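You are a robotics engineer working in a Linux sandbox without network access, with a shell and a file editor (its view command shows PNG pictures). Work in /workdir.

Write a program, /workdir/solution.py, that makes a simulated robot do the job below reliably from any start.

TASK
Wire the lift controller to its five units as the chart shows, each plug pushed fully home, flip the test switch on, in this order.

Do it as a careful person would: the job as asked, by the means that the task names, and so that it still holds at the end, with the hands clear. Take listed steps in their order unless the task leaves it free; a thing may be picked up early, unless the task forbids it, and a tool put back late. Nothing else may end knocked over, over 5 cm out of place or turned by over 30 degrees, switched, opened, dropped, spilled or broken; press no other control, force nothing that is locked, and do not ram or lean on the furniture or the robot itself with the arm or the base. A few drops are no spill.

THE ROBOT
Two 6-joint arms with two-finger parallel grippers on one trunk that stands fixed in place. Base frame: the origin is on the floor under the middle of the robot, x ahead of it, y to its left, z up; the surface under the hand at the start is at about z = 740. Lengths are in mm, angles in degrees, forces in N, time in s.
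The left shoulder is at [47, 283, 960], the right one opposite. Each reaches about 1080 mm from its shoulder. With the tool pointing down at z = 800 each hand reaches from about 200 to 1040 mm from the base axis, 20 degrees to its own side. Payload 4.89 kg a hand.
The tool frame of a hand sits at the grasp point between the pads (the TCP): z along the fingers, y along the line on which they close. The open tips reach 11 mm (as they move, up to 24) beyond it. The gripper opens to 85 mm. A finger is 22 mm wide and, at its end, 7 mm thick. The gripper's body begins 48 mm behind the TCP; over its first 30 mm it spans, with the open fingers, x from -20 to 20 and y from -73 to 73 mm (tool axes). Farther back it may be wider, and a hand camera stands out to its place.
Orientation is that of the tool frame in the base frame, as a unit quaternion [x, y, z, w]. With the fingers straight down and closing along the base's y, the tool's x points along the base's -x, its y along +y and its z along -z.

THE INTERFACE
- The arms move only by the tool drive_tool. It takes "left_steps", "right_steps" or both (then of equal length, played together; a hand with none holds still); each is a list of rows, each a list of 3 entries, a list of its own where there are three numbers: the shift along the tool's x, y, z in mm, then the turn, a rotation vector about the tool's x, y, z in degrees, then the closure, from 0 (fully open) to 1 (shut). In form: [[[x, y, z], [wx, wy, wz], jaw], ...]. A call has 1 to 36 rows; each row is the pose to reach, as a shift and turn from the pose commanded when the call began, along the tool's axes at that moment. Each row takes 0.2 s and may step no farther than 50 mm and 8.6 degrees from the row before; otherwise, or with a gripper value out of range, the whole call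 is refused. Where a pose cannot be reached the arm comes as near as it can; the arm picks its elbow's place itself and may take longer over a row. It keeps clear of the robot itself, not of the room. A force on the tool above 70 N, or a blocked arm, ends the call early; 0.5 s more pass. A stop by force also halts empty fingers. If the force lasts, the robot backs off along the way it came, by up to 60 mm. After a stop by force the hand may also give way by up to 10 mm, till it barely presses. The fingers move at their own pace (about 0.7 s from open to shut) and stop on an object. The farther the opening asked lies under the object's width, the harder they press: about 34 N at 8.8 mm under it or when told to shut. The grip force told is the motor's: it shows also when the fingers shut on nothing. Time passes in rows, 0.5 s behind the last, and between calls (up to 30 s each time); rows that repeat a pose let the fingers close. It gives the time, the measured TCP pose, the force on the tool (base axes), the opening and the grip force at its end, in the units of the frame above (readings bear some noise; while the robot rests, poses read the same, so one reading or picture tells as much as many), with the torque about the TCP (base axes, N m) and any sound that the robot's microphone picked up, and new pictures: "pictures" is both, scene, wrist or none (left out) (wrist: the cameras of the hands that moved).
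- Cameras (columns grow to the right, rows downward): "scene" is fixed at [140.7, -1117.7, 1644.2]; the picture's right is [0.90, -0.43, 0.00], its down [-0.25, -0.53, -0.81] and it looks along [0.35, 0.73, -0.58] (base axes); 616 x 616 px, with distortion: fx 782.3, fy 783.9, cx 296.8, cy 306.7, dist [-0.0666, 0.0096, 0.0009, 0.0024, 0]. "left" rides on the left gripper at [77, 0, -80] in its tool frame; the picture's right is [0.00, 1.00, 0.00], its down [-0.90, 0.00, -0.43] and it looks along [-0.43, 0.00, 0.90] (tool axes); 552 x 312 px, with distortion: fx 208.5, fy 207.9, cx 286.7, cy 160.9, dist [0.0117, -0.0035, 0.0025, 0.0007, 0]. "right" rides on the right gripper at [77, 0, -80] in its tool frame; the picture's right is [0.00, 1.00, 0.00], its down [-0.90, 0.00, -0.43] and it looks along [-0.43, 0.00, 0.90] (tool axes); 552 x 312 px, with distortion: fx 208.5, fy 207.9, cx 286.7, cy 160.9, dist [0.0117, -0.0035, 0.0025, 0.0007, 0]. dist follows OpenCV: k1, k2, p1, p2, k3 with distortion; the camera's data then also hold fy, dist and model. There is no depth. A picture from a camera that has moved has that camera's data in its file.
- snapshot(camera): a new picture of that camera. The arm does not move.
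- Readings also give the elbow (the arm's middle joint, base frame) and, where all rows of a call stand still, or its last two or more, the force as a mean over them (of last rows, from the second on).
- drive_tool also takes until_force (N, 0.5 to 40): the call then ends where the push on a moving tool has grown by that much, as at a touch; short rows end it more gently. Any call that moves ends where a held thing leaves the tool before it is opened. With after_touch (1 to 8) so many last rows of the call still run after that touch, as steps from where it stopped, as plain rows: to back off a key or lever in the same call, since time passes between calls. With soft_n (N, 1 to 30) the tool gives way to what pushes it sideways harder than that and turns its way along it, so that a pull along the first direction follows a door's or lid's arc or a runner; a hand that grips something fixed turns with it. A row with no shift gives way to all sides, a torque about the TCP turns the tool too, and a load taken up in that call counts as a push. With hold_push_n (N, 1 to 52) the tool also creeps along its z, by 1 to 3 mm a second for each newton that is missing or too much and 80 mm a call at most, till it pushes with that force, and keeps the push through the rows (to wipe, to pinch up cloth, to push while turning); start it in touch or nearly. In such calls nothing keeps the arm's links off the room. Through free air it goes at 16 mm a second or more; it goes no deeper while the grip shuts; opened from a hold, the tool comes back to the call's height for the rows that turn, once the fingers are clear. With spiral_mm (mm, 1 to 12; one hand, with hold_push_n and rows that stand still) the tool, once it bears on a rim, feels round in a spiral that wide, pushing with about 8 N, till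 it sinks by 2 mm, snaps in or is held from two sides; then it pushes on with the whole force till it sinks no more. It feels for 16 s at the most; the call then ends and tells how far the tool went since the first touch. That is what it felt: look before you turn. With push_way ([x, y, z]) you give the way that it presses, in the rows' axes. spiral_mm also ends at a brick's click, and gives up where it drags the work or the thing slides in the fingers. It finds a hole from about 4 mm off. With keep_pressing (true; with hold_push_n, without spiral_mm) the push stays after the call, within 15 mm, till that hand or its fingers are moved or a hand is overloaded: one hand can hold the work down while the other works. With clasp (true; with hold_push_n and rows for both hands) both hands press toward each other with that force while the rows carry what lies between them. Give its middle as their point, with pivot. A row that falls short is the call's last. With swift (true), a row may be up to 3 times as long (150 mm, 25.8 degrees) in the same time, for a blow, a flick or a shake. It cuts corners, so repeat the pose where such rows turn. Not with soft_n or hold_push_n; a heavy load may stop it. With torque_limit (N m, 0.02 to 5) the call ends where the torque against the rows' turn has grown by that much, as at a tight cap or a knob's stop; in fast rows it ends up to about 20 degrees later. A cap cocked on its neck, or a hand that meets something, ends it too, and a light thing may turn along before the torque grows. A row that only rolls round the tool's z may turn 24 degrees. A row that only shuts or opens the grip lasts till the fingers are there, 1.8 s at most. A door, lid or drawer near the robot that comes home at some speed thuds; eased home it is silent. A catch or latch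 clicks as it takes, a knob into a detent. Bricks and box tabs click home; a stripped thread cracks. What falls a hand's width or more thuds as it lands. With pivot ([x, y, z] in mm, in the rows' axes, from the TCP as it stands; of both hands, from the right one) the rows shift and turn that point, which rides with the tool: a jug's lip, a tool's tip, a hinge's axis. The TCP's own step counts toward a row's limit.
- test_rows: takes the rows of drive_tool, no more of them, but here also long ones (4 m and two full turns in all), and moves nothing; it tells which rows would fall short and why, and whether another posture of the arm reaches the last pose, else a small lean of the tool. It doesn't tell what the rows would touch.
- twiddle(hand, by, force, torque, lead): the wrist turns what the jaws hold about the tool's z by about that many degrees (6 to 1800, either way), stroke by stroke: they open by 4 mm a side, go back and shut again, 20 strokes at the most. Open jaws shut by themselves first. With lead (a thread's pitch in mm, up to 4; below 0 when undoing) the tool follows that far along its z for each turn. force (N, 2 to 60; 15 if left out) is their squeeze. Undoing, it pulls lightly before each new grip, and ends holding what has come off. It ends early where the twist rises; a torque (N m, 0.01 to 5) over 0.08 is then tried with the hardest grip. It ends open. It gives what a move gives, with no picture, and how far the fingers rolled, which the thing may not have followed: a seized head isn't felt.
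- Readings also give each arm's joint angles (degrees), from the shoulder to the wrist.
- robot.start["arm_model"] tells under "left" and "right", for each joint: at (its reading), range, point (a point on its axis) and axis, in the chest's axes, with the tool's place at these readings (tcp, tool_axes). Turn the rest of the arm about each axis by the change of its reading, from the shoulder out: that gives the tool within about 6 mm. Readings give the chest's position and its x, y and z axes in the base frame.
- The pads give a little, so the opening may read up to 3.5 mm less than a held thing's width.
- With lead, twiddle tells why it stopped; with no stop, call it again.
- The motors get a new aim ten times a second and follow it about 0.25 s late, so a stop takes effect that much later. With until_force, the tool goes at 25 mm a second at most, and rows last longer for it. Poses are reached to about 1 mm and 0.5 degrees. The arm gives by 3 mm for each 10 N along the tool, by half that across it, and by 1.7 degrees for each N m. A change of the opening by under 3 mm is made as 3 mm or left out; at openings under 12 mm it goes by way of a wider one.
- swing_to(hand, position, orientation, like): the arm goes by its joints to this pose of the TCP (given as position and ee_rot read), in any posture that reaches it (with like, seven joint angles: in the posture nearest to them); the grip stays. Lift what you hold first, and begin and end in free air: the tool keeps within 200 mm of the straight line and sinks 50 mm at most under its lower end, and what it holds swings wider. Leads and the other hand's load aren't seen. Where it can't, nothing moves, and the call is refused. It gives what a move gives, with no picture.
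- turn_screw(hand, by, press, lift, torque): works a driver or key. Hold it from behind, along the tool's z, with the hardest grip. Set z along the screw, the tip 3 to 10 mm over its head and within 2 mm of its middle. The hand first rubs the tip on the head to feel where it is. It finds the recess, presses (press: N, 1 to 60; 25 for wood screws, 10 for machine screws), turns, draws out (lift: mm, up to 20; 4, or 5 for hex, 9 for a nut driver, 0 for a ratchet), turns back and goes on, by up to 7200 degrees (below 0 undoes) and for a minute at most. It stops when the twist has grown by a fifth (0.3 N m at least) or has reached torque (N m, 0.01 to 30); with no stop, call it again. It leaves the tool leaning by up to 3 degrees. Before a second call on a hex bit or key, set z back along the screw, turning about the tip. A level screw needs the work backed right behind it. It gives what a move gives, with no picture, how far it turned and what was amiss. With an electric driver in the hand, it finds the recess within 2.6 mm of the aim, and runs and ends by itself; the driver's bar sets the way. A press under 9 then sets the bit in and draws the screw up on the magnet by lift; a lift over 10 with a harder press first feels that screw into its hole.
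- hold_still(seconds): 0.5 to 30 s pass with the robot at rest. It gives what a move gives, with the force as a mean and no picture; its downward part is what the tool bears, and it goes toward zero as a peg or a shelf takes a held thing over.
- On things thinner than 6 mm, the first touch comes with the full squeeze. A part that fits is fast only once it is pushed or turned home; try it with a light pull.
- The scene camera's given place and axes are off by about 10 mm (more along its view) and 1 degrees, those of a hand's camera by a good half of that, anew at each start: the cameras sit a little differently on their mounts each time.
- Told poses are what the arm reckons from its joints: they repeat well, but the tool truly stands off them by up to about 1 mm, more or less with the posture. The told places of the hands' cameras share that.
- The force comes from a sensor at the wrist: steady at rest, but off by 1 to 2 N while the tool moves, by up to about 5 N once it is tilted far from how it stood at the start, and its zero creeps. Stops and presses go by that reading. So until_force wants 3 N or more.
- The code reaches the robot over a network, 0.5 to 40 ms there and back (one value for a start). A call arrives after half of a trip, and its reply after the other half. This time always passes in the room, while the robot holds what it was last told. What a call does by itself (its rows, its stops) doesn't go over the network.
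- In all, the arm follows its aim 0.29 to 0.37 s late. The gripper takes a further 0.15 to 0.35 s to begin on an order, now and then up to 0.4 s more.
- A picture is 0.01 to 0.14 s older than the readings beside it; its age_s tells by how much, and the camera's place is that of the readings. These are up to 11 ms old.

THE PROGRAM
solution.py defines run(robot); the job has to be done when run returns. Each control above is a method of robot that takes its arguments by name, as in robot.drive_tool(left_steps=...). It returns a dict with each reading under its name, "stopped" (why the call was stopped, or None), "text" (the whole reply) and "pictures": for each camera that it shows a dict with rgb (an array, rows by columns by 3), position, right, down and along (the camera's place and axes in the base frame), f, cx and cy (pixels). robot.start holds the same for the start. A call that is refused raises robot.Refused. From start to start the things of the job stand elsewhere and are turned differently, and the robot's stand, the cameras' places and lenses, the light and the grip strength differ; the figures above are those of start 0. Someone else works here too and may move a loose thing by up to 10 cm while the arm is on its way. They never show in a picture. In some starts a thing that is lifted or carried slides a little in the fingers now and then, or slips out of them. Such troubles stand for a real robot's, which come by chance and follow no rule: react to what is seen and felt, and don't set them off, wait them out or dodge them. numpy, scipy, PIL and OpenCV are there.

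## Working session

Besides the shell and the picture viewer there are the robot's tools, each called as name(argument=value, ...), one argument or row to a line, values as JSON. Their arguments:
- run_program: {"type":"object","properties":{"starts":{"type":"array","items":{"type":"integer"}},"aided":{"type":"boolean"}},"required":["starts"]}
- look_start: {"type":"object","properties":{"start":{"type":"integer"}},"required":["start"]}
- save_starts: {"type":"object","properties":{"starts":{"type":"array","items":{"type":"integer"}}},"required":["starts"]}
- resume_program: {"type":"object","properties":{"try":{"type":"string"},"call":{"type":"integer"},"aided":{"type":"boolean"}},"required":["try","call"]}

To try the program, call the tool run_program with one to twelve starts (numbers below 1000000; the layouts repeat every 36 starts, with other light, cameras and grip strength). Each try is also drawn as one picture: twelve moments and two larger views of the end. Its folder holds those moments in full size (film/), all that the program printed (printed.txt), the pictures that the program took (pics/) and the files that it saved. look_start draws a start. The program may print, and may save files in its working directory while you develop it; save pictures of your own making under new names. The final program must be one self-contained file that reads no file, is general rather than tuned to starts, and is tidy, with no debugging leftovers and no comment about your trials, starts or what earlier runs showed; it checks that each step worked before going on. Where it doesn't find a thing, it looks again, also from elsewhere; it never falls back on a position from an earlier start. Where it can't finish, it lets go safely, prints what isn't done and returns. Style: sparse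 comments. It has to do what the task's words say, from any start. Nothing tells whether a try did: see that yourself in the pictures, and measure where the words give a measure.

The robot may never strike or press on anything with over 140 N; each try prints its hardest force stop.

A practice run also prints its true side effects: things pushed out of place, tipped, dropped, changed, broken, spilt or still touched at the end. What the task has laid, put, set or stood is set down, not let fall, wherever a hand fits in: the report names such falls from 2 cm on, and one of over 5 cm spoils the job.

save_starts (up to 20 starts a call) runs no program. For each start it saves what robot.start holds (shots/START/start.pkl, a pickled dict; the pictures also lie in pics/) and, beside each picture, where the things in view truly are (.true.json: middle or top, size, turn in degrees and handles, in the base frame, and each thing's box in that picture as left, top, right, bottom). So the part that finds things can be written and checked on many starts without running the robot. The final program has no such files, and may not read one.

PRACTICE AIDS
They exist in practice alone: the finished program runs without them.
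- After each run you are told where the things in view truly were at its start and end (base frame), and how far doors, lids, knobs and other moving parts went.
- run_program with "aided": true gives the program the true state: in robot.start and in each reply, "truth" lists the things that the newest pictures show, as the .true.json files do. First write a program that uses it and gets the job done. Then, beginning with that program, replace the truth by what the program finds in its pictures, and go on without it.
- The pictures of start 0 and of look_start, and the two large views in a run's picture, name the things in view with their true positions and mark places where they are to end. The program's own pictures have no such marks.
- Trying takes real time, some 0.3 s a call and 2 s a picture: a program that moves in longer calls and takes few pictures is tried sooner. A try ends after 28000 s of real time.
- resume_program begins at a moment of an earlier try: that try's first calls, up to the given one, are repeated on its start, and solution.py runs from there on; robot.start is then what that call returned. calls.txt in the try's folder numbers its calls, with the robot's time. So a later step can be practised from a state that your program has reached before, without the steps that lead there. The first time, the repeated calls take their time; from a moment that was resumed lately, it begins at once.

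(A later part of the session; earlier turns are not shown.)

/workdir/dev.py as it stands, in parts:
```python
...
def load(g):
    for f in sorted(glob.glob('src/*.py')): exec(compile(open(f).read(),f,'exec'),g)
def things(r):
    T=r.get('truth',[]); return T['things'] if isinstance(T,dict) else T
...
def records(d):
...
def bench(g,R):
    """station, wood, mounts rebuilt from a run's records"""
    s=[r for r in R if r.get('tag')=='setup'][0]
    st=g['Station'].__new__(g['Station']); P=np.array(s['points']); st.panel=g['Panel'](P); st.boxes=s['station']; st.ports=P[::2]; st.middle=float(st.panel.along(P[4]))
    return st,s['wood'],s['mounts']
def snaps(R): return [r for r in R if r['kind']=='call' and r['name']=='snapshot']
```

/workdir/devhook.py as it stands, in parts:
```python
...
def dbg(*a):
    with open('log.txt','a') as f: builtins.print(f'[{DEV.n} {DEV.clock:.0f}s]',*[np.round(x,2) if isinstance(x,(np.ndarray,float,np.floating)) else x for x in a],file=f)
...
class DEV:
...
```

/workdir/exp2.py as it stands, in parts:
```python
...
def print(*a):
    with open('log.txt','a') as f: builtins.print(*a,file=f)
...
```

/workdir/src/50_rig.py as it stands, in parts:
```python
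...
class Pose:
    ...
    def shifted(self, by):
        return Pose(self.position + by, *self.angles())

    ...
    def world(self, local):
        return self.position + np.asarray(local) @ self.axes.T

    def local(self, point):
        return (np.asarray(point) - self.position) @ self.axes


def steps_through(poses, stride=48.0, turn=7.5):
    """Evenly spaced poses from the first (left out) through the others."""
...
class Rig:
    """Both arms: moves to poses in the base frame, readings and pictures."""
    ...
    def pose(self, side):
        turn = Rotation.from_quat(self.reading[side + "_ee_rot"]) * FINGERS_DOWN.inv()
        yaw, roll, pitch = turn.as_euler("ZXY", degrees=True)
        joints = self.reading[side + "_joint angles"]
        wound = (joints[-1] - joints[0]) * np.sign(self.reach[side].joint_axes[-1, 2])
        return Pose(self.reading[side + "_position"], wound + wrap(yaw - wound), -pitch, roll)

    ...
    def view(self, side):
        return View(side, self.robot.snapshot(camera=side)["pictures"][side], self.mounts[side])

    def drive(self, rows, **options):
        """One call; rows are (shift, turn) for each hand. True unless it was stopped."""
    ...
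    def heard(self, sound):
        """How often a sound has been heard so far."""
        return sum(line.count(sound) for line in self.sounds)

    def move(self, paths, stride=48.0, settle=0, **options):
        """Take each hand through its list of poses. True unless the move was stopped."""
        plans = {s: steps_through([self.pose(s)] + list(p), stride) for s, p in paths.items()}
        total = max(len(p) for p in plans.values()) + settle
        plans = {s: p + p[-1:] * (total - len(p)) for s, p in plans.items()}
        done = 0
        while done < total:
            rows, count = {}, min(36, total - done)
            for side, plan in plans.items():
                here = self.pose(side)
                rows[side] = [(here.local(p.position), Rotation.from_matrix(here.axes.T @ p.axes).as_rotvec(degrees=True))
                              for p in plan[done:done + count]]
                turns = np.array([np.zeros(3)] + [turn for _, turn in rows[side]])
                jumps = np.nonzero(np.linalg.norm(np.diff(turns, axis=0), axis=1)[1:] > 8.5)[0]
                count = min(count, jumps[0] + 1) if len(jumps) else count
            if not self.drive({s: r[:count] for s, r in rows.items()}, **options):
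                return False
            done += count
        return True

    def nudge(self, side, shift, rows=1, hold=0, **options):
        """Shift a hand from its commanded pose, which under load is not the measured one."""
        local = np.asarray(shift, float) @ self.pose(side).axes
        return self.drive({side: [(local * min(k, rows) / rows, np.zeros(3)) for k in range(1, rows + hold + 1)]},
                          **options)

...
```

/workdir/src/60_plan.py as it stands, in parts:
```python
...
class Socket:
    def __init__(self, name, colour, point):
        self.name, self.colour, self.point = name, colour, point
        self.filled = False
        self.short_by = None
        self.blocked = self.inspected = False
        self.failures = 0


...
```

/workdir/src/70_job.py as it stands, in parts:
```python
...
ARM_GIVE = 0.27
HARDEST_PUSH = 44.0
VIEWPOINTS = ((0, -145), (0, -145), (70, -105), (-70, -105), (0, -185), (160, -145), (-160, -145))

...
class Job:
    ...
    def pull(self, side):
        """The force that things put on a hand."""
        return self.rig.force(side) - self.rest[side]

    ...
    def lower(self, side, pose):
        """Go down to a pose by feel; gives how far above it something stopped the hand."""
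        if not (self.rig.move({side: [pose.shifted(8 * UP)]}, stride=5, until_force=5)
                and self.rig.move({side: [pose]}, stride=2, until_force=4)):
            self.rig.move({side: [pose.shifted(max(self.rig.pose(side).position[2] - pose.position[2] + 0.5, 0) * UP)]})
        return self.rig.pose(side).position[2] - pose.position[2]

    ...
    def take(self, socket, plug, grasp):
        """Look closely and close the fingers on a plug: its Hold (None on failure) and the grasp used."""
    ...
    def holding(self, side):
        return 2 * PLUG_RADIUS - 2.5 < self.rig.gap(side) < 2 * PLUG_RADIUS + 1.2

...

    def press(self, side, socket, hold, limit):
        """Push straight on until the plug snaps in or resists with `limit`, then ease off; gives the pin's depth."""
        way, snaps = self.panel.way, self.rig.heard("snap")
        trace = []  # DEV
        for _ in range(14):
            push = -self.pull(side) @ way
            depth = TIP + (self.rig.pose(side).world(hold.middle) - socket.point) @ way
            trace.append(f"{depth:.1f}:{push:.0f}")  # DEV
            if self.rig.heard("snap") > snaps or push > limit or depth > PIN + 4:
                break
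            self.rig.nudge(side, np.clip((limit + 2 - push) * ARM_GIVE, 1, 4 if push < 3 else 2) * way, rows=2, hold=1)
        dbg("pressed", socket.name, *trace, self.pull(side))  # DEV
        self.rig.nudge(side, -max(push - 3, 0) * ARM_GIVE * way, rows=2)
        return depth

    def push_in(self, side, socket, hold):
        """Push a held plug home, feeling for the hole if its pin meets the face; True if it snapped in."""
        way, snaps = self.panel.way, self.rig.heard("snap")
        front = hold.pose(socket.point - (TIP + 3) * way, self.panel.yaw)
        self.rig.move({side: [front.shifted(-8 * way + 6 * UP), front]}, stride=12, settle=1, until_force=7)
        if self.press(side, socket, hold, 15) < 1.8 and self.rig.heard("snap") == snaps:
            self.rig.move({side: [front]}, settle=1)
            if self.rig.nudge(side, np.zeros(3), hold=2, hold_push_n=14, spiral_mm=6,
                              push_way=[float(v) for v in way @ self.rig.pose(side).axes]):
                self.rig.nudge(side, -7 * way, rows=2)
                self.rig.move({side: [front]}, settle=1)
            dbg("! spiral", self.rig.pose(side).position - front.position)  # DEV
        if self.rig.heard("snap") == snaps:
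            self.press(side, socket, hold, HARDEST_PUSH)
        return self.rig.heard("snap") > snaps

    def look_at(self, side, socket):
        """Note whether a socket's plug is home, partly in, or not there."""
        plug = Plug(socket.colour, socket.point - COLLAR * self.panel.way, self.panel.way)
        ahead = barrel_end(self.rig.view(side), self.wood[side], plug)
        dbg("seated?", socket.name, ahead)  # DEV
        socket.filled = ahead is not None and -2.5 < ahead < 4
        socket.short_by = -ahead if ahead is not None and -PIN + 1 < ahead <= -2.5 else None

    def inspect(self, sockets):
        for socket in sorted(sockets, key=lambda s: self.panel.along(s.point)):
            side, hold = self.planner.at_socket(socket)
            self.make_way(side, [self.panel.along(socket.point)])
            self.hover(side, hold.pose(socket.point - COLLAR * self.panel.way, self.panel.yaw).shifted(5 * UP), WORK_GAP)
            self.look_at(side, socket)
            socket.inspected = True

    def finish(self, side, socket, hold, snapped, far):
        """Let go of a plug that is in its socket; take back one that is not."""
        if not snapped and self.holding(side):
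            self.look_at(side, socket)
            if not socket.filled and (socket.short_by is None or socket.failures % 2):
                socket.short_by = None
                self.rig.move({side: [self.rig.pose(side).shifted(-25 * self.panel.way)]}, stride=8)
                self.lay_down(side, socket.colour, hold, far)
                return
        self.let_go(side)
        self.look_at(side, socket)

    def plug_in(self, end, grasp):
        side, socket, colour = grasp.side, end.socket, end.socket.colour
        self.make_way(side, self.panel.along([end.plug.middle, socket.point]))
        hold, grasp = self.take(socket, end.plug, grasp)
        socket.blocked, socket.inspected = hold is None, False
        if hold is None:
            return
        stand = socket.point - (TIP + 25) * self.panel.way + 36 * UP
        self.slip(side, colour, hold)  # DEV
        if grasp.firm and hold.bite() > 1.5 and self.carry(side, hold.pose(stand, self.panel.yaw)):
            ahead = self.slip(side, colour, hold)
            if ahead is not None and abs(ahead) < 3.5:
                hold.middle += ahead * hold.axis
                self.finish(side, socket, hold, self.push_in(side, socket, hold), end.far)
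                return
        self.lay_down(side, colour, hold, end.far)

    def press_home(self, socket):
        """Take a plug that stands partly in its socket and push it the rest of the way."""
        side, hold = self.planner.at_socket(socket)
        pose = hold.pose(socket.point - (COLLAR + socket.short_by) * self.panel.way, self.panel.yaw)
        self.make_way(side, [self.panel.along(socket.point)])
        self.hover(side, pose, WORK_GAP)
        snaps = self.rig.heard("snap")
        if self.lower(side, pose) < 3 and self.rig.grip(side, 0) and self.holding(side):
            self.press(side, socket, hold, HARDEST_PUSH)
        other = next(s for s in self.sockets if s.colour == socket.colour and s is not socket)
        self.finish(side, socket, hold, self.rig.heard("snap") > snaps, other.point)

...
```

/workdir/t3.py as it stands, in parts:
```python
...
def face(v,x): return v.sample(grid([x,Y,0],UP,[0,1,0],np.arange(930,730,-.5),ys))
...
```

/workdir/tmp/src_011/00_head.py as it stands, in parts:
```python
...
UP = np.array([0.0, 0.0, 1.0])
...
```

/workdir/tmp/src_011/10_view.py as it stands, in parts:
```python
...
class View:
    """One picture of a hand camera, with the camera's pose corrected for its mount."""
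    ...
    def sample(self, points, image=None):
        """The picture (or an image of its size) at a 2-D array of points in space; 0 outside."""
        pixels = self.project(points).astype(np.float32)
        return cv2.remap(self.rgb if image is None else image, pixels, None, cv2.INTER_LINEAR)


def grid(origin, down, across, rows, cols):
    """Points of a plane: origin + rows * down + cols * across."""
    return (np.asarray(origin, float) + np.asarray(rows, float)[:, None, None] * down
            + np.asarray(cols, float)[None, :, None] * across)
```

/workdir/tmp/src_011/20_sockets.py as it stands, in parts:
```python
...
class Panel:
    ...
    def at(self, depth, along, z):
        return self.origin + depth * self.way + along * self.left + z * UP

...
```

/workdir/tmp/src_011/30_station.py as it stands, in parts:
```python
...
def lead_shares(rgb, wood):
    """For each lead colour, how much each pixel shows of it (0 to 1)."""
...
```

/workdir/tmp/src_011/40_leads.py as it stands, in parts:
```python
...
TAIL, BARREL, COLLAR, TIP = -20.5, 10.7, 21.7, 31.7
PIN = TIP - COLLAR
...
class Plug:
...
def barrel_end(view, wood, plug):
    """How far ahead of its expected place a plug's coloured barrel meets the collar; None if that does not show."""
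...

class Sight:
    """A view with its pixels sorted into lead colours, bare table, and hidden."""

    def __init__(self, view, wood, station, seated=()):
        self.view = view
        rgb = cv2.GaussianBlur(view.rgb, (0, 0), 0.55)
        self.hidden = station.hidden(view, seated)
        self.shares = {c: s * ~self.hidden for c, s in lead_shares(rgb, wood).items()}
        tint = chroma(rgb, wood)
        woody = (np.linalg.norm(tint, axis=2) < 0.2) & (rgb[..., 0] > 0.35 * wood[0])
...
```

```bash
cd /workdir && cat src/30_station.py && cat build.py dev.py brief.py
```

```text
# ---------------------------------------------------------------- colours, chart and units

# Colours are log ratios (red/green, blue/green) against the table's wood, which cancels a camera's cast.
LEAD_COLOURS = {"red": (0.80, 0.17), "purple": (0.26, 1.10), "blue": (-0.66, 0.92),
                "green": (-1.00, -0.28), "orange": (0.34, -0.52)}
LEAD_RAMPS = {"red": (0.2, 0.62), "purple": (0.38, 0.82), "blue": (0.5, 0.9),
              "green": (0.25, 0.72), "orange": (0.16, 0.5)}
NEUTRAL = np.array([-0.23, 0.31])
# Each kind of unit: its box's colour, brightness and half width; the height and set-back of what it carries.
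UNIT_KINDS = {"JOYSTICK": ((-0.2, 0.31), -0.1, 43, 185, 18), "BEACON": ((0.55, -0.6), 0.3, 36, 147, 9),
              "HORN": ((-0.18, 0.25), 0.4, 30, 105, 9), "TILT": ((-0.9, 0.65), -0.4, 29, 92, 9),
              "STOP": ((-0.05, -1.2), 0.3, 31, 118, 9)}
BOX_TOP = TABLE_Z + 82.0


def chroma(rgb, wood):
    ratio = np.log((rgb + 6.0) / (wood * 130.0 / wood[1] + 6.0))
    return np.stack([ratio[..., 0] - ratio[..., 1], ratio[..., 2] - ratio[..., 1]], -1).astype(np.float32)


def wood_colour(view, panel):
    middle = panel.along(view.position)
    pixels = view.sample(grid(panel.at(0, middle, TABLE_Z), panel.way, panel.left,
                              np.arange(-290, -50, 4), np.arange(-220, 220, 4))).reshape(-1, 3)
    return np.median(pixels[pixels.min(1) > 15], axis=0)


def lead_shares(rgb, wood):
    """For each lead colour, how much each pixel shows of it (0 to 1)."""
    tint = chroma(rgb, wood)
    size = np.maximum(np.linalg.norm(tint, axis=-1), 1e-6)
    lit = np.clip((rgb.max(-1) - 28) / 20, 0, 1)
    gloss = rgb.max(-1) > min(1.12 * wood.max(), 235)
    disc = cv2.getStructuringElement(cv2.MORPH_ELLIPSE, (11, 11))
    shares = {}
    for name, colour in LEAD_COLOURS.items():
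        amount = tint @ unit(np.array(colour, np.float32))
        low, high = LEAD_RAMPS[name]
        in_hue = np.clip((amount / size - 0.86) / 0.06, 0, 1)
        share = (np.clip((amount - low) / (high - low), 0, 1) * in_hue * lit).astype(np.float32)
        shares[name] = np.where(gloss & (amount > 0.3 * low), cv2.morphologyEx(share, cv2.MORPH_CLOSE, disc), share)
    return shares


def name_units(colours, wood):
    """The kind of unit that each of five colours stands for, or None if one fits no kind."""
    colours = np.array(colours, float)
    bright = np.log(colours.max(1) + 6)
    names = list(UNIT_KINDS)
    tint = chroma(colours, wood) - NEUTRAL
    model = np.array([UNIT_KINDS[n][0] for n in names]) - NEUTRAL
    tint, model = (t / np.maximum(np.linalg.norm(t, axis=1, keepdims=True), 0.5) for t in (tint, model))
    off_hue = np.linalg.norm(tint[:, None] - model[None], axis=2)
    off_bright = (bright - bright.mean())[:, None] - np.array([UNIT_KINDS[n][1] for n in names])
    rows, cols = linear_sum_assignment(off_hue ** 2 + off_bright ** 2)
    return [names[c] for c in cols] if off_hue[rows, cols].max() < 0.7 else None


def read_chart(view, wood):
    """The chart's rows from the top, as (lead colour, unit): a coloured line that ends at a coloured label."""
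    rgb = cv2.GaussianBlur(view.rgb, (0, 0), 0.5)
    tint = chroma(rgb, wood)
    paper = (np.linalg.norm(tint - NEUTRAL, axis=2) < 0.16) & (rgb.mean(2) > 0.9 * np.median(rgb.mean(2)))
    lines = []
    for name, colour in LEAD_COLOURS.items():
        hue = unit(np.array(colour) - NEUTRAL)
        amount = (tint - NEUTRAL) @ hue
        mask = (amount > 0.3) & (amount > 0.93 * np.linalg.norm(tint - NEUTRAL, axis=2))
        thick = cv2.morphologyEx(mask.astype(np.uint8), cv2.MORPH_OPEN, np.ones((10, 3), np.uint8))
        thin = mask & (thick == 0) & ndimage.binary_dilation(paper, np.ones((9, 1)))
        labels, count = ndimage.label(thin)
        options = []
        for k in np.argsort(-np.bincount(labels.ravel())[1:])[:6] + 1 if count else []:
            pixels = np.argwhere(labels == k)[:, ::-1].astype(float)
            if len(pixels) < 60:
                continue
            middle = np.median(pixels, axis=0)
            way = np.linalg.svd(pixels - middle, full_matrices=False)[2][0]
            way *= np.sign(way[0])
            side = np.array([-way[1], way[0]])
            run = (pixels - middle)[np.abs((pixels - middle) @ side) < 3] @ way
            if len(run) < 0.6 * len(pixels) or np.ptp(run) < 35 or way[0] < 0.8:
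                continue
            line = middle + np.linspace(run.min(), run.max(), 30)[:, None] * way
            beside = [ndimage.map_coordinates(paper, (line + d * side).T[::-1], order=0).mean() for d in (-5, 5)]
            if min(beside) > 0.3 and max(beside) > 0.6:
                options.append((np.ptp(run), name, line, way))
        if not options:
            return None
        lines.append(max(options, key=lambda o: o[0]))
    # The hand camera hangs upside down: the chart's top row is the picture's lowest, its labels lie to the left.
    lines.sort(key=lambda o: -o[2][-1, 1])
    starts = np.array([o[2][-1] for o in lines])
    steps = np.linalg.norm(np.diff(starts, axis=0), axis=1)
    length = np.median([o[0] for o in lines])
    if steps.max() > 1.6 * steps.min():
        return None
    labels = []
    for size, _, line, way in lines:
        if size < 0.7 * length:
            return None
        spots = (line[-1] - way * np.linspace(1.12, 1.6, 30)[:, None, None] * min(size, 1.08 * length)
                 + np.array([-way[1], way[0]]) * np.linspace(-0.33, 0.33, 12)[:, None] * steps.mean())
        labels.append(np.median(cv2.remap(rgb, spots.astype(np.float32), None, cv2.INTER_LINEAR), axis=(0, 1)))
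    units = name_units(labels, wood)
    return units and [(line[1], name) for line, name in zip(lines, units)]


class Station:
    """The controller and the units: their sockets, and the boxes that hands have to keep out of."""

    def __init__(self, sockets, views, wood):
        self.panel = panel = Panel(sockets)
        steps = np.abs(np.diff(panel.along(sockets)))
        first = int(np.argmin([steps[k:k + 4].sum() for k in range(len(steps) - 3)]))
        self.ports = sockets[first:first + 5]
        others = np.delete(sockets, range(first, first + 5), axis=0)
        colours = [self.face_colour(s, views, wood) for s in others]
        names = name_units(colours, wood[SIDES[0]])
        self.units = dict(zip(names, others)) if names else {}
        self.middle = float(panel.along(self.ports[2]))
        # along from, along to, depth from, depth to, top
        self.boxes = [(self.middle - 125, self.middle + 125, 0, 106, BOX_TOP),
                      (self.middle - 100, self.middle - 50, 25, 75, BOX_TOP + 27)]
        for name, socket in self.units.items():
            along, (_, _, half, height, back) = float(panel.along(socket)), UNIT_KINDS[name]
            self.boxes += [(along - half, along + half, 0, 63 + back, BOX_TOP),
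                           (along - 27, along + 27, back, 54 + back, TABLE_Z + height)]

    def face_colour(self, socket, views, wood):
        seen = []
        for view in views:
            patch = view.sample(grid(socket, UP, self.panel.left, np.arange(-24, -12, 2), np.arange(-20, 21, 2)))
            if patch.max(2).min() > 12 and unit(socket - view.position) @ self.panel.way > 0.5:
                balance = wood[SIDES[0]] / wood[view.side] * wood[view.side][1] / wood[SIDES[0]][1]
                seen.append(np.median(patch, axis=(0, 1)) * balance * 130 / wood[view.side][1])
        return np.median(seen, axis=0) if seen else np.zeros(3)

    def hidden(self, view, plugs=()):
        """Mask of the pixels that show a unit, the controller or a seated plug."""
        mask = np.zeros(view.rgb.shape[:2], np.uint8)
        for a0, a1, d0, d1, top in self.boxes + list(plugs):
            bottom = TABLE_Z if top == BOX_TOP else BOX_TOP if top > BOX_TOP else top - 14
            corners = [self.panel.at(d, a, z) for a in np.linspace(a0 - 2, a1 + 2, 6)
                       for d in (d0 - 1.5, d1 + 2) for z in np.linspace(bottom, top + 2, 4)]
            pixels = view.project(corners)
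            pixels = pixels[pixels[:, 0] > -999]
            if len(pixels) > 2:
                cv2.fillConvexPoly(mask, cv2.convexHull(np.round(pixels).astype(np.int32)), 1)
        return mask > 0

    def clearance(self, points, extra=()):
        """Distance of points from the nearest box; below 0 inside one."""
        boxes = np.array(list(self.boxes) + list(extra), float)
        along, depth, z = (v[..., None] for v in (self.panel.along(points), self.panel.depth(points), points[..., 2]))
        out = np.stack([np.maximum(boxes[:, 0] - along, along - boxes[:, 1]),
                        np.maximum(boxes[:, 2] - depth, depth - boxes[:, 3]), z - boxes[:, 4]])
        return (np.linalg.norm(np.maximum(out, 0), axis=0) + np.minimum(out.max(0), 0)).min(-1)


import glob, sys, re
src=''.join(open(f).read() for f in sorted(glob.glob('src/*.py')))
if 'final' in sys.argv:
    src=''.join(l for l in src.splitlines(True) if not l.rstrip().endswith('# DEV'))
else:
    src+='\n\n'+open('devhook.py').read()
compile(src,'solution.py','exec'); open('solution.py','w').write(src); print(len(src.splitlines()),'lines')
import glob, pickle, json, time, numpy as np, cv2
from tools import montage
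np.set_printoptions(precision=2,suppress=True,linewidth=170)
def load(g):
    for f in sorted(glob.glob('src/*.py')): exec(compile(open(f).read(),f,'exec'),g)
def things(r):
    T=r.get('truth',[]); return T['things'] if isinstance(T,dict) else T
BGR={'red':(0,0,255),'blue':(255,0,0),'green':(0,200,0),'orange':(0,140,255),'purple':(200,0,160)}
def true_plugs(r):
    out=[]
    for t in things(r):
        if 'plug' in t['name']:
            c=np.array(t['centre']); col=t['name'].split()[0]; h=None
            for u in things(r):
                if u['name']==col+' lead':
                    C=np.array(u['corners']); e=C[np.argmin(np.linalg.norm(C-c,axis=1))]
                    if 21<np.linalg.norm(e-c)<27: h=(c-e)/np.linalg.norm(c-e)
            out.append((col,c,h,t.get('tilt')))
    return out
def draw_layout(lay,plugs=(),paths=(),z=2):
    im=np.where(lay.bare[...,None],np.array([200,220,230]),np.array([90,90,90])).astype(float)
    for c,s in lay.shares.items(): im=im*(1-s[...,None])+s[...,None]*np.array(BGR[c])
    im=cv2.resize(im.astype(np.uint8),None,fx=z,fy=z,interpolation=cv2.INTER_LINEAR)
    px=lambda p:tuple(((lay.cells(np.array(p))[::-1]+.5)*z).astype(int).tolist())
    for p in paths:
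        for q in p[::2]: cv2.circle(im,px(q),1,(0,0,0),-1)
    for p in plugs: cv2.arrowedLine(im,px(p.at(-11)),px(p.at(45)),(0,0,0),1,cv2.LINE_AA,tipLength=.15)
    return np.ascontiguousarray(im[::-1,::-1])
def records(d):
    out=[]
    with open(d+'/rec.pkl','rb') as f:
        while True:
            try: r=pickle.load(f)
            except EOFError: return out
            if r['kind']=='call':
                for p in (r['reply'].get('pictures') or {}).values(): p['rgb']=cv2.imdecode(p['rgb'],1)
            out.append(r)
def dbg(*a): pass
def keep(*a,**k): pass
def bench(g,R):
    """station, wood, mounts rebuilt from a run's records"""
    s=[r for r in R if r.get('tag')=='setup'][0]
    st=g['Station'].__new__(g['Station']); P=np.array(s['points']); st.panel=g['Panel'](P); st.boxes=s['station']; st.ports=P[::2]; st.middle=float(st.panel.along(P[4]))
    return st,s['wood'],s['mounts']
def snaps(R): return [r for r in R if r['kind']=='call' and r['name']=='snapshot']
import sys,re,glob
for d in sorted(sum((glob.glob(f'runs/{a}*') for a in sys.argv[1:]),[])):
    print('#####',d); out=''
    for l in open(d+'/log.txt'):
        m=re.match(r'\[(\d+) (\d+)s\] (.*)',l)
        if not m: continue
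        t=m[3].replace('np.float64','').replace('array','')
        if t.startswith('=== doing'): out+=f'\n{m[1]} {m[2]}s '+t[10:]+':'
        elif t.startswith('close-up []'): out+=' NOPLUG'
        elif t.startswith('lowered'):
            q=re.findall(r'-?\d+\.?\d*',t); out+=f' short {q[0]} bite {q[4]} ang {float(q[5]):.0f},{float(q[6]):.0f},{float(q[7]):.0f}'
        elif t.startswith('gripped'): out+=' g'+t.split()[1]+'/'+t.split()[2]
        elif t.startswith('in hand'): out+=' e'+t[8:]
        elif t.startswith('carried False'): out+=' CARRYSTOP'+t[13:]
        elif t.startswith('pressed'): out+=' P('+' '.join(re.findall(r'-?[\d.]+:-?\d+',t)[-4:])+')'
        elif t.startswith('pushed'): out+=' push'+re.sub(r'\s+',' ',t[t.index('['):t.index(']')+1])
        elif t.startswith('seated?'): out+=' seat '+t.split()[-1]
        elif t.startswith('lay down'): out+=' LAYDOWN'
        elif t.startswith(('tow','  no cord','END','turned','!')): out+=' '+re.sub(r'\s+',' ',t)
        elif '>>' in t:
            for h in re.findall(r"heard: ([^'\"]*)",t): out+=f' <{h}>'
            for h in re.findall(r"stopped[^:]*: ([^'\"]*)",t):
                if 'sank' not in h: out+=f' STOP({h[:36]})'
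    print(out, f'({m[2]}s)' if m else '')
```

```bash
cd /workdir && cat devhook.py && cat pics2.py t19.py && grep -h "pressed" runs/013_start*/log.txt | cut -c1-170 | awk 'NR%3==0' | head -70
```

```text
import builtins, pickle, time
def dbg(*a):
    with open('log.txt','a') as f: builtins.print(f'[{DEV.n} {DEV.clock:.0f}s]',*[np.round(x,2) if isinstance(x,(np.ndarray,float,np.floating)) else x for x in a],file=f)
def keep(tag,**kw):
    with open('rec.pkl','ab') as f: pickle.dump(dict(kind='note',tag=tag,n=DEV.n,**kw),f)
class DEV:
    n=0; clock=0.0; truth=None
    def __init__(s,robot):
        s.robot=robot; s.start=robot.start; s.Refused=robot.Refused; s.rec('start',{},robot.start); np.set_printoptions(precision=2,suppress=True,linewidth=200)
    def rec(s,name,kw,r):
        d=dict(r)
        if r.get('pictures'):
            d['pictures']={c:dict(p,rgb=cv2.imencode('.png',np.asarray(p['rgb']))[1]) for c,p in r['pictures'].items()}
            DEV.truth=r.get('truth')
        DEV.clock=r.get('clock',DEV.clock)
        with open('rec.pkl','ab') as f: pickle.dump(dict(kind='call',name=name,n=DEV.n,args=kw,reply=d),f)
        extra=[l[:150] for l in r['text'].split('\n') if not l.startswith(('left_','right_','chest','clock','right joints','left joints','taken'))]
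        if extra and not all('changed by as much' in l for l in extra): dbg('   >>',extra)
    def __getattr__(s,name):
        def f(**kw):
            r=getattr(s.robot,name)(**kw)
            if name not in ('snapshot','test_rows'): DEV.n+=1
            s.rec(name,kw,r); return r
        return f
from dev import *
import sys
ims=[];lab=[];C={}
for a in sys.argv[2:]:
    st,ns=a.split(':'); R=C.setdefault(st,None) or records(f'runs/{sys.argv[1]}_start{st}'); C[st]=R
    for n in ns.split(','):
        side={'l':'left','r':'right'}.get(n[-1]); n=int(n.rstrip('lr'))
        for r in snaps(R):
            if r['n']==n:
                for s,p in r['reply']['pictures'].items():
                    if side in(None,s): ims.append(np.ascontiguousarray(p['rgb'][::-1,::-1,::-1])); lab.append(f"{st}:{n} {s}")
cv2.imwrite('tmp/a.png',montage(ims,3,1,lab)); print(len(ims))
from dev import *
import sys
load(globals())
ys=np.array([90,345,45,-285,0,215,-45,-375,-90,-195]); names='p1 JOY p2 TILT p3 BEAC p4 STOP p5 HORN'.split()
for d in sorted(glob.glob(f'runs/{sys.argv[1]}*'))[:int(sys.argv[2])]:
    R=records(d); print(d); H={}; minx=(999,)
    sw=[t for r in snaps(R) for t in things(r['reply']) if t['name']=='test switch'][0]['pivot']; X=sw[0]-50; Y=sw[1]+75
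    for r in snaps(R):
        for t in things(r['reply']):
            if 'plug' in t['name']:
                c=np.array(t['centre']); k=np.argmin(abs(ys+Y-c[1]))
                minx=min(minx,(c[0],c[2],t['name'],r['n']))
                if abs(c[0]-X+18)<5 and abs(c[2]-785)<4 and abs(ys[k]+Y-c[1])<4:
                    v=f"{c[0]-X+16:.0f}/{t['tilt']}"; L=H.setdefault(k,[])
                    if not L or L[-1]!=v: L.append(v)
    print('  minx',minx,'X',X,' | '.join(names[k]+' '+' '.join(H[k][:3]+['..']+H[k][-1:]) for k in sorted(H)))
[47 105s] pressed TILT -2.5:0 0.9:1 3.3:8 4.0:11 4.8:13 5.2:15 7.1:14 7.8:15 [-14.5  -3.6   2.6]
[96 222s] pressed port 4 -3.5:-1 0.7:0 2.9:6 4.1:10 4.4:13 4.9:16 [-15.6   3.6   1.7]
[139 321s] pressed port 1 -3.5:1 0.6:2 2.7:6 3.9:8 4.5:11 5.6:16 [-16.   -4.4   3. ]
[180 412s] pressed STOP -3.6:0 0.7:3 3.0:7 3.7:10 5.4:11 6.9:12 8.0:11 [-11.5   0.1   2.4]
[222 506s] pressed port 5 5.9:7 5.9:15 6.1:17 10.2:13 [-12.9  -1.2   1.3]
[44 109s] pressed STOP -3.0:1 0.7:1 3.4:7 4.6:10 5.3:13 5.8:15 [-15.5  -0.6   2.7]
[107 251s] pressed BEACON -3.3:0 0.8:0 3.6:4 4.4:7 5.4:10 7.5:11 9.2:10 [-10.1  -1.4   0.4]
[148 346s] pressed port 2 -2.6:0 0.5:0 3.7:6 4.6:8 5.5:12 5.7:13 6.4:16 [-15.6   1.7   2.2]
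[175 392s] pressed HORN 7.0:7 7.0:9 7.4:16 10.2:15 [-15.2   0.4   1.1]
[231 529s] pressed port 5 -2.6:1 1.1:0 3.6:6 4.3:9 5.4:12 5.7:14 5.7:15 6.2:18 [-17.9   4.6   0.1]
[265 593s] pressed port 1 7.3:8 7.3:11 7.2:17 8.0:19 8.4:26 10.3:26 10.4:30 11.7:33 11.8:37 14.9:32 [-32.5  -7.6   2.8]
[46 116s] pressed port 2 5.6:4 5.6:9 5.8:17 6.4:21 9.9:15 [-14.7  -0.7   1.8]
[97 238s] pressed STOP -2.3:1 1.5:0 3.5:7 4.8:10 5.3:13 5.8:15 5.9:16 [-16.   -0.7   2.4]
[137 311s] pressed port 3 -2.7:0 1.4:-0 4.5:2 6.5:9 7.4:13 7.7:15 [-15.3   1.    2.1]
[171 369s] pressed port 1 5.1:7 5.0:13 5.0:20 5.1:24 6.8:26 8.1:27 8.6:30 10.4:32 11.7:32 13.2:33 15.7:33 [-32.5   3.6  -6.6]
[216 483s] pressed BEACON -3.0:1 0.8:2 3.4:8 4.5:12 5.0:15 5.5:17 [-17.3  -0.6   1.6]
[292 661s] pressed port 1 -3.0:-0 1.3:-0 3.9:6 4.7:9 5.7:12 6.4:14 7.5:12 8.8:12 [-12.    0.6   1.6]
[45 110s] pressed port 2 -3.3:0 1.1:0 3.6:6 4.1:8 5.2:11 5.6:15 6.3:17 [-17.2   2.8   0.9]
[95 228s] pressed JOYSTICK -3.2:1 0.2:2 3.2:6 4.5:9 6.3:11 7.4:11 9.1:11 [-10.9   2.1   1.1]
[132 318s] pressed TILT -2.7:-0 0.6:2 3.3:7 4.3:12 4.6:14 5.0:16 [-15.7  -3.    2.6]
[168 396s] pressed port 4 4.9:7 4.9:10 4.9:16 5.6:21 9.7:14 [-14.4   4.1   2.5]
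[232 558s] pressed port 1 5.1:7 5.1:13 5.7:18 6.4:21 9.8:16 [-16.4   0.9   1.9]
[22 62s] pressed STOP -3.7:-0 0.4:0 2.9:7 3.4:10 4.4:13 4.8:16 [-16.4  -2.3   3.2]
[72 176s] pressed JOYSTICK 6.3:5 6.2:12 7.8:14 9.4:14 [-13.8  -2.9   2.6]
[124 291s] pressed TILT 5.5:3 5.5:10 5.7:16 8.4:16 10.1:16 [-15.6  -1.5   3.1]
[191 452s] pressed port 3 -2.5:0 1.1:2 3.3:7 3.9:10 4.5:14 4.7:15 [-15.5  -1.5  -1.4]
[218 506s] pressed HORN 5.8:7 5.7:13 7.7:14 9.4:14 [-14.   -3.4   1.5]
[325 758s] pressed port 1 7.8:5 7.8:11 7.8:17 10.6:14 [-14.   -0.3   1.1]
[26 66s] pressed STOP 4.8:5 4.8:9 5.6:15 7.7:15 [-15.1  -1.9   4.7]
[91 223s] pressed JOYSTICK -3.8:1 -0.7:4 0.3:7 1.1:11 2.2:14 2.5:17 [-17.   -2.5   2.1]
[117 272s] pressed TILT 4.5:8 4.5:10 4.8:18 5.1:20 8.4:17 [-17.2   0.9   1.5]
[156 362s] pressed HORN 5.1:5 5.1:14 5.5:17 8.3:14 [-13.8   1.3   2. ]
[207 473s] pressed port 2 -3.3:1 0.6:2 3.4:8 4.4:12 4.8:13 5.6:16 [-16.3   0.7   2.9]
[234 530s] pressed port 4 4.2:5 4.3:11 4.3:18 6.2:17 8.0:17 [-16.7  -1.4   2.2]
[32 66s] pressed JOYSTICK 4.7:4 4.7:11 4.9:16 6.1:19 7.1:23 7.4:27 9.2:29 12.9:24 13.3:27 15.8:28 [-27.6   1.    5.2]
[74 140s] pressed TILT -3.0:1 1.0:1 3.7:6 5.1:8 6.2:10 8.2:9 [-9.2 -1.   1.3]
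[126 252s] pressed HORN -3.0:0 0.7:1 3.6:5 4.5:8 6.1:11 7.3:11 9.4:10 [-10.4   0.4   1.5]
[197 420s] pressed port 2 -3.5:-0 0.3:1 2.7:6 4.1:9 4.8:11 7.1:10 8.7:11 [-11.3   2.7   2.5]
[238 512s] pressed port 4 -3.5:-0 0.4:2 2.6:7 4.0:11 4.5:14 4.5:15 [-15.3  -1.2   1.5]
[277 593s] pressed port 3 4.3:6 4.3:13 4.4:17 7.0:17 9.0:16 [-16.2  -1.2   2.2]
[46 103s] pressed port 4 -3.3:-0 0.6:-0 2.8:6 3.4:9 4.4:13 4.7:15 5.2:15 [-15.1   2.1   2.8]
[91 200s] pressed BEACON -3.1:2 1.1:1 3.2:6 4.5:9 5.8:12 6.2:14 7.7:13 8.6:13 9.9:13 [-13.2  -0.1   0.8]
[145 320s] pressed port 1 -2.5:1 0.9:2 3.4:6 4.3:10 5.5:14 5.5:14 7.6:10 9.5:12 [-11.6  -2.3   1.8]
[184 412s] pressed port 5 -3.2:0 0.8:1 3.0:7 4.0:9 5.1:14 5.3:15 [-15.4   2.7   2.1]
[211 466s] pressed port 2 5.3:5 5.3:12 5.4:17 7.5:14 9.3:14 [-13.6   2.2   2.8]
[47 113s] pressed port 2 -3.4:1 1.1:1 3.6:5 4.3:7 5.5:11 6.4:14 7.5:14 8.5:14 9.2:14 [-14.2   1.5   1.7]
[85 194s] pressed JOYSTICK -4.1:1 0.6:2 2.6:7 3.5:11 4.3:13 4.7:16 [-16.   -2.9   2.2]
[128 288s] pressed port 3 -3.3:0 0.8:0 2.8:5 4.3:10 4.9:13 5.4:14 5.5:15 [-15.3  -2.6   1.9]
[156 344s] pressed port 1 5.1:4 5.0:10 5.4:16 6.0:20 8.9:16 [-16.   -3.2   3.1]
[228 537s] pressed port 5 -2.6:1 1.4:0 5.1:1 8.0:3 8.1:10 8.1:17 [-16.8  -2.1   3.1]
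[26 66s] pressed port 3 -2.8:1 1.0:2 3.0:8 4.1:11 4.5:14 4.8:16 [-15.9  -1.8   3.1]
[53 124s] pressed port 2 5.3:7 5.2:10 5.4:16 8.7:14 [-13.8   0.5   2.2]
[110 268s] pressed port 5 -3.5:0 0.8:1 3.4:8 4.6:11 4.8:13 5.3:16 [-15.6   0.5   3.1]
[136 316s] pressed STOP 4.3:8 4.4:11 4.8:18 8.2:15 [-14.6   1.3   3.6]
[183 425s] pressed JOYSTICK -3.0:1 1.1:1 3.0:6 3.8:10 4.8:13 5.2:16 [-15.9  -3.6   2.9]
[210 474s] pressed BEACON 6.4:3 6.4:10 6.5:16 8.9:15 [-14.9  -0.9   1.6]
[43 100s] pressed STOP 6.5:8 6.5:11 7.7:12 9.7:12 [-12.3   0.6   3.3]
[85 189s] pressed BEACON 4.7:5 4.7:11 4.5:16 5.4:21 9.4:16 [-15.7   0.1   3.4]
[140 320s] pressed TILT -2.8:1 0.9:2 3.4:7 4.5:10 5.2:13 5.6:16 [-16.3   0.3   2.8]
[167 374s] pressed HORN 6.5:5 6.5:11 6.7:18 9.2:13 10.8:14 [-13.8   0.8   3.1]
[225 516s] pressed port 2 7.7:4 7.7:12 7.7:15 8.9:18 12.1:14 [-13.8   1.7   1.3]
[27 62s] pressed JOYSTICK 7.2:5 7.1:11 7.4:17 11.0:12 [-11.8   1.8   0.4]
[66 140s] pressed BEACON 6.2:5 6.3:10 6.4:17 9.5:14 [-14.2   2.7   1.8]
[119 267s] pressed port 1 -3.1:0 0.6:1 3.1:6 4.5:9 5.2:11 6.0:14 8.3:10 10.0:11 [-11.5   0.8   0.5]
[159 361s] pressed port 4 -3.2:0 0.8:0 3.5:4 4.6:7 5.7:9 8.0:9 9.7:10 [-10.1  -0.1   1. ]
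[201 456s] pressed port 3 -2.2:1 1.3:2 3.3:8 4.3:10 5.0:14 5.3:16 [-16.   -3.2   3.1]
```

```bash
cd /workdir && grep -h -B3 -A4 "! spiral" runs/013_start*/log.txt runs/012_start*/log.txt | grep -E "pressed|spiral|seated|in hand|sank|>>" | cut -c1-200 | head -60; echo; for d in runs/013_start*; do grep -h "pressed" $d/log.txt | awk -v d=$d '{n=0; for(i=1;i<=NF;i++) if ($i ~ /:[0-9]+$/) {split($i,a,":"); if (a[2]>=35) n=1}; if(n) print d, $0}' | cut -c1-220; done
```

```text
[16 46s] in hand -0.6
[21 54s] pressed JOYSTICK -3.2:0 -0.3:4 -0.3:10 -0.3:14 -0.2:17 [-16.7  -0.6   3.1]
[24 66s]    >> ['the left tool went since the first touch: [4.9, -0.5, 1.4]', 'stopped in row 3 (left hand): it sank and bears again, or is held from two sides; the commanded pose is now the measured 
[24 66s] ! spiral [ 8.29 -0.38  2.31]
[28 71s]    >> ['heard: snap']
[28 71s] pressed JOYSTICK 4.3:1 4.3:13 4.4:19 5.0:23 8.1:19 [-19.1   3.2   1.8]
[31 76s] seated? JOYSTICK -0.0

runs/013_start1 [265 593s] pressed port 1 7.3:8 7.3:11 7.2:17 8.0:19 8.4:26 10.3:26 10.4:30 11.7:33 11.8:37 14.9:32 [-32.5  -7.6   2.8]
runs/013_start24 [356 810s] pressed port 4 6.6:1 6.7:11 7.9:14 8.3:17 8.7:22 8.7:28 9.4:32 9.7:36 9.8:42 9.9:44 9.9:46 [-46.5  -6.7   8.9]
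runs/013_start31 [58 104s] pressed JOYSTICK 7.0:-0 7.1:14 7.1:19 7.3:23 8.8:27 9.0:31 9.4:38 14.0:28 [-27.6   2.2   3.5]
runs/013_start5 [238 549s] pressed port 5 8.1:7 8.1:10 8.1:17 8.2:22 8.1:28 8.2:34 8.3:40 10.7:39 12.4:38 16.1:35 [-34.9  -5.1  14.3]
```

```bash
cd /workdir && python3 brief.py 013_start6 | cut -c1-260
```

```text
##### runs/013_start6

13 34s port 3 orange right plug: short 0.56 bite 6.01 ang -99,3,0 g14.8/31.0 e1.2 e0.6 P(3.0:8 4.1:11 4.5:14 4.8:16) <snap> P(4.8:11 5.0:17 6.0:21 8.7:18) seat -1.0
36 81s port 2 blue left plug: short 0.26 bite 6.36 ang 92,3,0 g14.8/30.6 e0.4 e-0.8 P(3.2:9 4.3:12 5.0:14 5.3:16) <snap> P(5.3:7 5.2:10 5.4:16 8.7:14) seat -1.6
58 133s port 1 purple right plug: short 3.76 bite 2.83 ang -94,3,-0 g14.8/31.5 e-0.2 e-1.0 <snap> P(4.6:6 5.7:9 7.8:9 9.9:9) seat 0.4
78 180s port 4 red left plug: short 0.06 bite 6.51 ang 89,3,-0 g14.8/31.0 e-0.2 e-1.8 <snap> P(3.6:9 4.9:12 5.6:14 7.8:10) seat -2.2
97 229s port 5 green right plug: short 0.16 bite 6.45 ang 93,3,-0 g14.8/30.9 e-0.2 e0.2 P(3.4:8 4.6:11 4.8:13 5.3:16) <snap> P(5.3:11 5.4:16 6.4:21 10.0:14) seat -0.4
120 284s STOP red right plug: short -0.14 bite 6.7 ang -71,3,0 g14.8/31.0 e-0.8 e-1.6 P(2.1:8 3.2:11 4.0:15 4.4:16) <snap> P(4.3:8 4.4:11 4.8:18 8.2:15) seat -1.0
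140 324s HORN green right tow: tow green [ 747.44 -364. 764. ] [-52.45 0. 0. ] -> [ 592.89 -322.59 765.5 ] [-19.36 0. 0. ] 0.93 0.0
150 353s HORN green right plug: short 0.16 bite 6.46 ang -69,3,-0 g14.8/30.3 e-0.4 e-0.8 P(4.1:8 4.9:12 5.5:15 5.7:16) <snap> P(5.7:8 5.8:13 6.2:18 9.3:12) seat -0.2
171 397s JOYSTICK purple left plug: short -0.16 bite 4.76 ang 109,13,0 g14.8/30.6 e-0.2 e-1.8 P(3.0:6 3.8:10 4.8:13 5.2:16) <snap> P(5.3:17 6.4:21 9.2:18 10.7:18) seat -0.2
193 440s BEACON orange left plug: short -0.1 bite 2.98 ang 30,8,-9 g14.8/30.8 e1.6 e1.0 P(4.3:9 5.6:14 5.9:15 6.4:17) <snap> P(6.4:3 6.4:10 6.5:16 8.9:15) seat -0.8
214 482s TILT blue left tow: tow blue [504.07 -56.83 764. ] [10.79 0. 0. ] -> [584.07 81.73 765.5 ] [8.92 0. 0. ] 0.47 3.0  no cord 19.5
223 501s TILT blue right tow: seat -0.2
224 504s inspection: seat -1.4 seat -0.0 seat -0.4 seat -0.6 seat -1.2 seat -1.4 seat -1.6 seat -0.8 seat -0.8 seat -0.4 <click> STOP(the torque grew by the amount asked;) turned [-45.28 -0.02 -0.26] [0.09, 0.02, 0.27] END [] True (550s)
```

```bash
cd /workdir && cat > t21.py <<'EOF'
from dev import *
import sys,re
load(globals())
def shows_plug(view, wood, plug):
    across = np.cross(UP, plug.axis)
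    share = lead_shares(view.rgb, wood)[plug.colour]
    barrel = view.sample(grid(plug.middle, plug.axis, across, (-10, -8, -6), (-4, -2, 0, 2, 4)), share)
    tail = view.sample(grid(plug.middle, plug.axis, across, np.arange(-20, -11, 2), (0,)), share)
    return barrel.mean(), tail.mean()
names='port 1,JOYSTICK,port 2,TILT,port 3,BEACON,port 4,STOP,port 5,HORN'.split(','); cols='purple blue orange red green'.split()
allv=[]
for d in sorted(glob.glob(f'runs/{sys.argv[1]}*')):
    R=records(d); st,wood,mounts=bench(globals(),R); P=[r for r in R if r.get('tag')=='setup'][0]['points']
    S=snaps(R)
    for l in open(d+'/log.txt'):
        m=re.match(r'\[(\d+) \d+s\] seated\? (.*) (\S+)$',l)
        if not m: continue
        n=int(m[1]); k=names.index(m[2]); col=cols[k//2]
        r=[r for r in S if r['n']==n][0]; side,pic=list(r['reply']['pictures'].items())[0]
        v=View(side,pic,mounts[side]); way=st.panel.way
        plug=Plug(col,P[k]-COLLAR*way,way); e=barrel_end(v,wood[side],plug)
        b,t=shows_plug(v,wood[side],Plug(col,plug.at(e or 0.),way))
        T=[np.array(t_['centre'])-P[k] for t_ in things(r['reply']) if t_['name'].startswith(col) and 'plug' in t_['name']]
        T=min(T,key=np.linalg.norm) if T else None
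        ok=T is not None and np.linalg.norm(T-[-17,0,0])<3.5
        allv.append((b,t,ok))
        if min(b,t)<0.75 or not ok: print(d[-8:],n,m[2],col,e,round(b,2),round(t,2),T)
A=np.array(allv); print(len(A),np.percentile(A[A[:,2]>0][:,:2],[0,1,5,50],axis=0))
EOF
python3 t21.py 013
```

```text
_start11 172 port 1 purple -8.600000000000026 1.0 1.0 [-23.16   0.03  -0.02]
3_start5 239 port 5 green 7.7999999999999154 0.75 0.18 [-19.58   0.35  13.05]
3_start6 224 TILT blue -0.20000000000005613 0.0 0.0 [-17.43 331.75  -0.95]
3_start6 226 TILT blue -5.684341886080802e-14 0.0 0.0 [-17.43 331.75  -0.95]
258 [[0.94 0.87]
 [0.98 0.94]
 [0.99 0.99]
 [1.   1.  ]]
```

```bash
cd /workdir && cp -r src tmp/src_013 && python3 - <<'EOF'
import re
def sub(path, old, new, count=1):
    s=open(path).read()
    assert s.count(old)>=1, (path, old[:60])
    assert count!=1 or s.count(old)==1, (path, 'many', old[:60])
    open(path,'w').write(s.replace(old,new))

# presence check
sub('src/40_leads.py','''class Sight:
    """A view with''','''def shows_plug(view, wood, plug):
    """Whether the rear of a plug's barrel and its tail show in their colour."""
    across = np.cross(UP, plug.axis)
    share = lead_shares(view.rgb, wood)[plug.colour]
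    parts = (((-10, -8, -6), (-4, -2, 0, 2, 4)), ((-20, -18, -16, -14, -12), (0,)))
    return all(view.sample(grid(plug.middle, plug.axis, across, *part), share).mean() > 0.45 for part in parts)


class Sight:
    """A view with''')

# Rig.move
s=open('src/50_rig.py').read()
a=s.index('    def move(self, paths'); b=s.index('    def nudge(')
s=s[:a]+'''    def rows_through(self, side, poses):
        """The rows for as many of the poses as one call can take."""
        here = self.pose(side)
        rows = np.array([(here.local(p.position), Rotation.from_matrix(here.axes.T @ p.axes).as_rotvec(degrees=True))
                         for p in poses[:36]])
        too_far = (np.linalg.norm(np.diff(rows, axis=0, prepend=0), axis=2) > [49.9, 8.5]).any(1)
        return rows[:np.argmax(too_far)] if too_far.any() else rows

    def move(self, paths, stride=48.0, settle=0, **options):
        """Take each hand through its list of poses. True unless the move was stopped or fell far short."""
        plans = {s: steps_through([self.pose(s)] + list(p), stride) for s, p in paths.items()}
        left = max(len(p) for p in plans.values()) + settle
        plans = {s: p + p[-1:] * (left - len(p)) for s, p in plans.items()}
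        while True:
            rows = {s: self.rows_through(s, p[-left:]) for s, p in plans.items()}
            count = min(len(r) for r in rows.values())
            if count < min(left, 2) or not self.drive({s: r[:count] for s, r in rows.items()}, **options):
                return False
            if count == left:
                return True
            left -= count - 1

'''+s[b:]
open('src/50_rig.py','w').write(s)

sub('src/60_plan.py','''        self.blocked = self.inspected = False
''','''        self.blocked = self.inspected = self.snapped = False
''')

J='src/70_job.py'
s=open(J).read()
a=s.index('    def press(self'); b=s.index('    def inspect(self')
s=s[:a]+'''    def press(self, side, socket, hold, limit):
        """Push straight on, up to `limit` or till the plug has snapped in and bears; gives how far it went in touch."""
        way, snaps = self.panel.way, self.rig.heard("snap")
        touch, deepest = np.inf, PIN + 4
        trace = []  # DEV
        for _ in range(18):
            push = -self.pull(side) @ way
            depth = TIP + (self.rig.pose(side).world(hold.middle) - socket.point) @ way
            touch = min(touch, depth) if push > 3 else touch
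            if not socket.snapped and self.rig.heard("snap") > snaps:
                socket.snapped, limit, deepest = True, SEATING_PUSH, depth + 3
                trace.append("snap")  # DEV
            trace.append(f"{depth:.1f}:{push:.0f}")  # DEV
            if push > limit or depth > deepest:
                break
            self.rig.nudge(side, np.clip((limit + 2 - push) * ARM_GIVE, 1, 4 if push < 3 else 2) * way, rows=2, hold=1)
        dbg("pressed", socket.name, *trace, self.pull(side))  # DEV
        self.rig.nudge(side, -max(push - 3, 0) * ARM_GIVE * way, rows=2)
        return depth - touch

    def push_in(self, side, socket, hold):
        """Push a held plug home, feeling for the hole if its pin meets the face."""
        way = self.panel.way
        front = hold.pose(socket.point - (TIP + 3) * way, self.panel.yaw)
        self.rig.move({side: [front.shifted(-8 * way + 6 * UP), front]}, stride=12, settle=1, until_force=7)
        if self.press(side, socket, hold, 15) < 0.6 and not socket.snapped:
            snaps = self.rig.heard("snap")
            self.rig.move({side: [front]}, settle=1)
            missed = self.rig.nudge(side, np.zeros(3), hold=2, hold_push_n=14, spiral_mm=6,
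                                    push_way=[float(v) for v in way @ self.rig.pose(side).axes])
            dbg("! spiral", missed, self.rig.pose(side).position - front.position)  # DEV
            if missed or "sank" not in self.rig.reading["stopped"] and self.rig.heard("snap") == snaps:
                self.rig.nudge(side, -7 * way, rows=2)
                return
            if self.rig.heard("snap") > snaps:
                socket.snapped = True
                self.press(side, socket, hold, SEATING_PUSH)
        if not socket.snapped:
            self.press(side, socket, hold, HARDEST_PUSH)

    def look_at(self, side, socket):
        """Note whether a socket's plug is home, partly in, or not there."""
        view, wood, way = self.rig.view(side), self.wood[side], self.panel.way
        home = Plug(socket.colour, socket.point - COLLAR * way, way)
        ahead = barrel_end(view, wood, home)
        there = ahead is not None and 1 - PIN < ahead < 4 and shows_plug(view, wood, Plug(home.colour, home.at(ahead), way))
        dbg("seated?", socket.name, ahead, there)  # DEV
        socket.filled = there and ahead > (-3.5 if socket.snapped else -2.2)
        socket.short_by = -ahead if there and not socket.filled else None
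        socket.snapped &= socket.filled

'''+s[b:]
open(J,'w').write(s)
sub(J,'HARDEST_PUSH = 44.0\n','SEATING_PUSH, HARDEST_PUSH = 23.0, 44.0\n')
sub(J,'''    def finish(self, side, socket, hold, snapped, far):
        """Let go of a plug that is in its socket; take back one that is not."""
        if not snapped and self.holding(side):''','''    def finish(self, side, socket, hold, far):
        """Let go of a plug that is in its socket; take back one that is not."""
        if not socket.snapped and self.holding(side):''')
sub(J,'''                self.finish(side, socket, hold, self.push_in(side, socket, hold), end.far)
''','''                self.push_in(side, socket, hold)
                self.finish(side, socket, hold, end.far)
''')
sub(J,'''        snaps = self.rig.heard("snap")
        if self.lower(side, pose) < 3 and''','''        if self.lower(side, pose) < 3 and''')
sub(J,'''self.finish(side, socket, hold, self.rig.heard("snap") > snaps, other.point)''','''self.finish(side, socket, hold, other.point)''')
EOF
grep -h "stopped" runs/*/log.txt | grep -iE "sank|spiral|felt|feel|click|snap|drag|slid" | sed -E 's/^\[[0-9]+ [0-9]+s\] *>> *//; s/\[[-0-9., ]+\]//g; s/row [0-9]+/row N/; s/(left|right)/S/g' | cut -c1-260 | sort | uniq -c | sort -rn | head -20
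```

```text
     51 ['the S tool went since the first touch: ', 'heard: snap', 'stopped in row N (S hand): it sank and bears again, or is held from two sides; the commanded pose is now the measured one']
     28 ['the S tool went since the first touch: ', 'stopped in row N (S hand): it sank and bears again, or is held from two sides; the commanded pose is now the measured one']
     11 ['heard: click', 'stopped in row N (S hand): the torque grew by the amount asked; the commanded pose is now the measured one']
      1 spiral 31.8  F  gap 14.8 33.9 stopped in row N (S hand): it sank and bears again, or is held from two sides; the commanded pose is now the measured one ['the S tool went since the first touch: ', 'heard: snap', 'stopped in row 3 (S hand): it sank and bears aga
```

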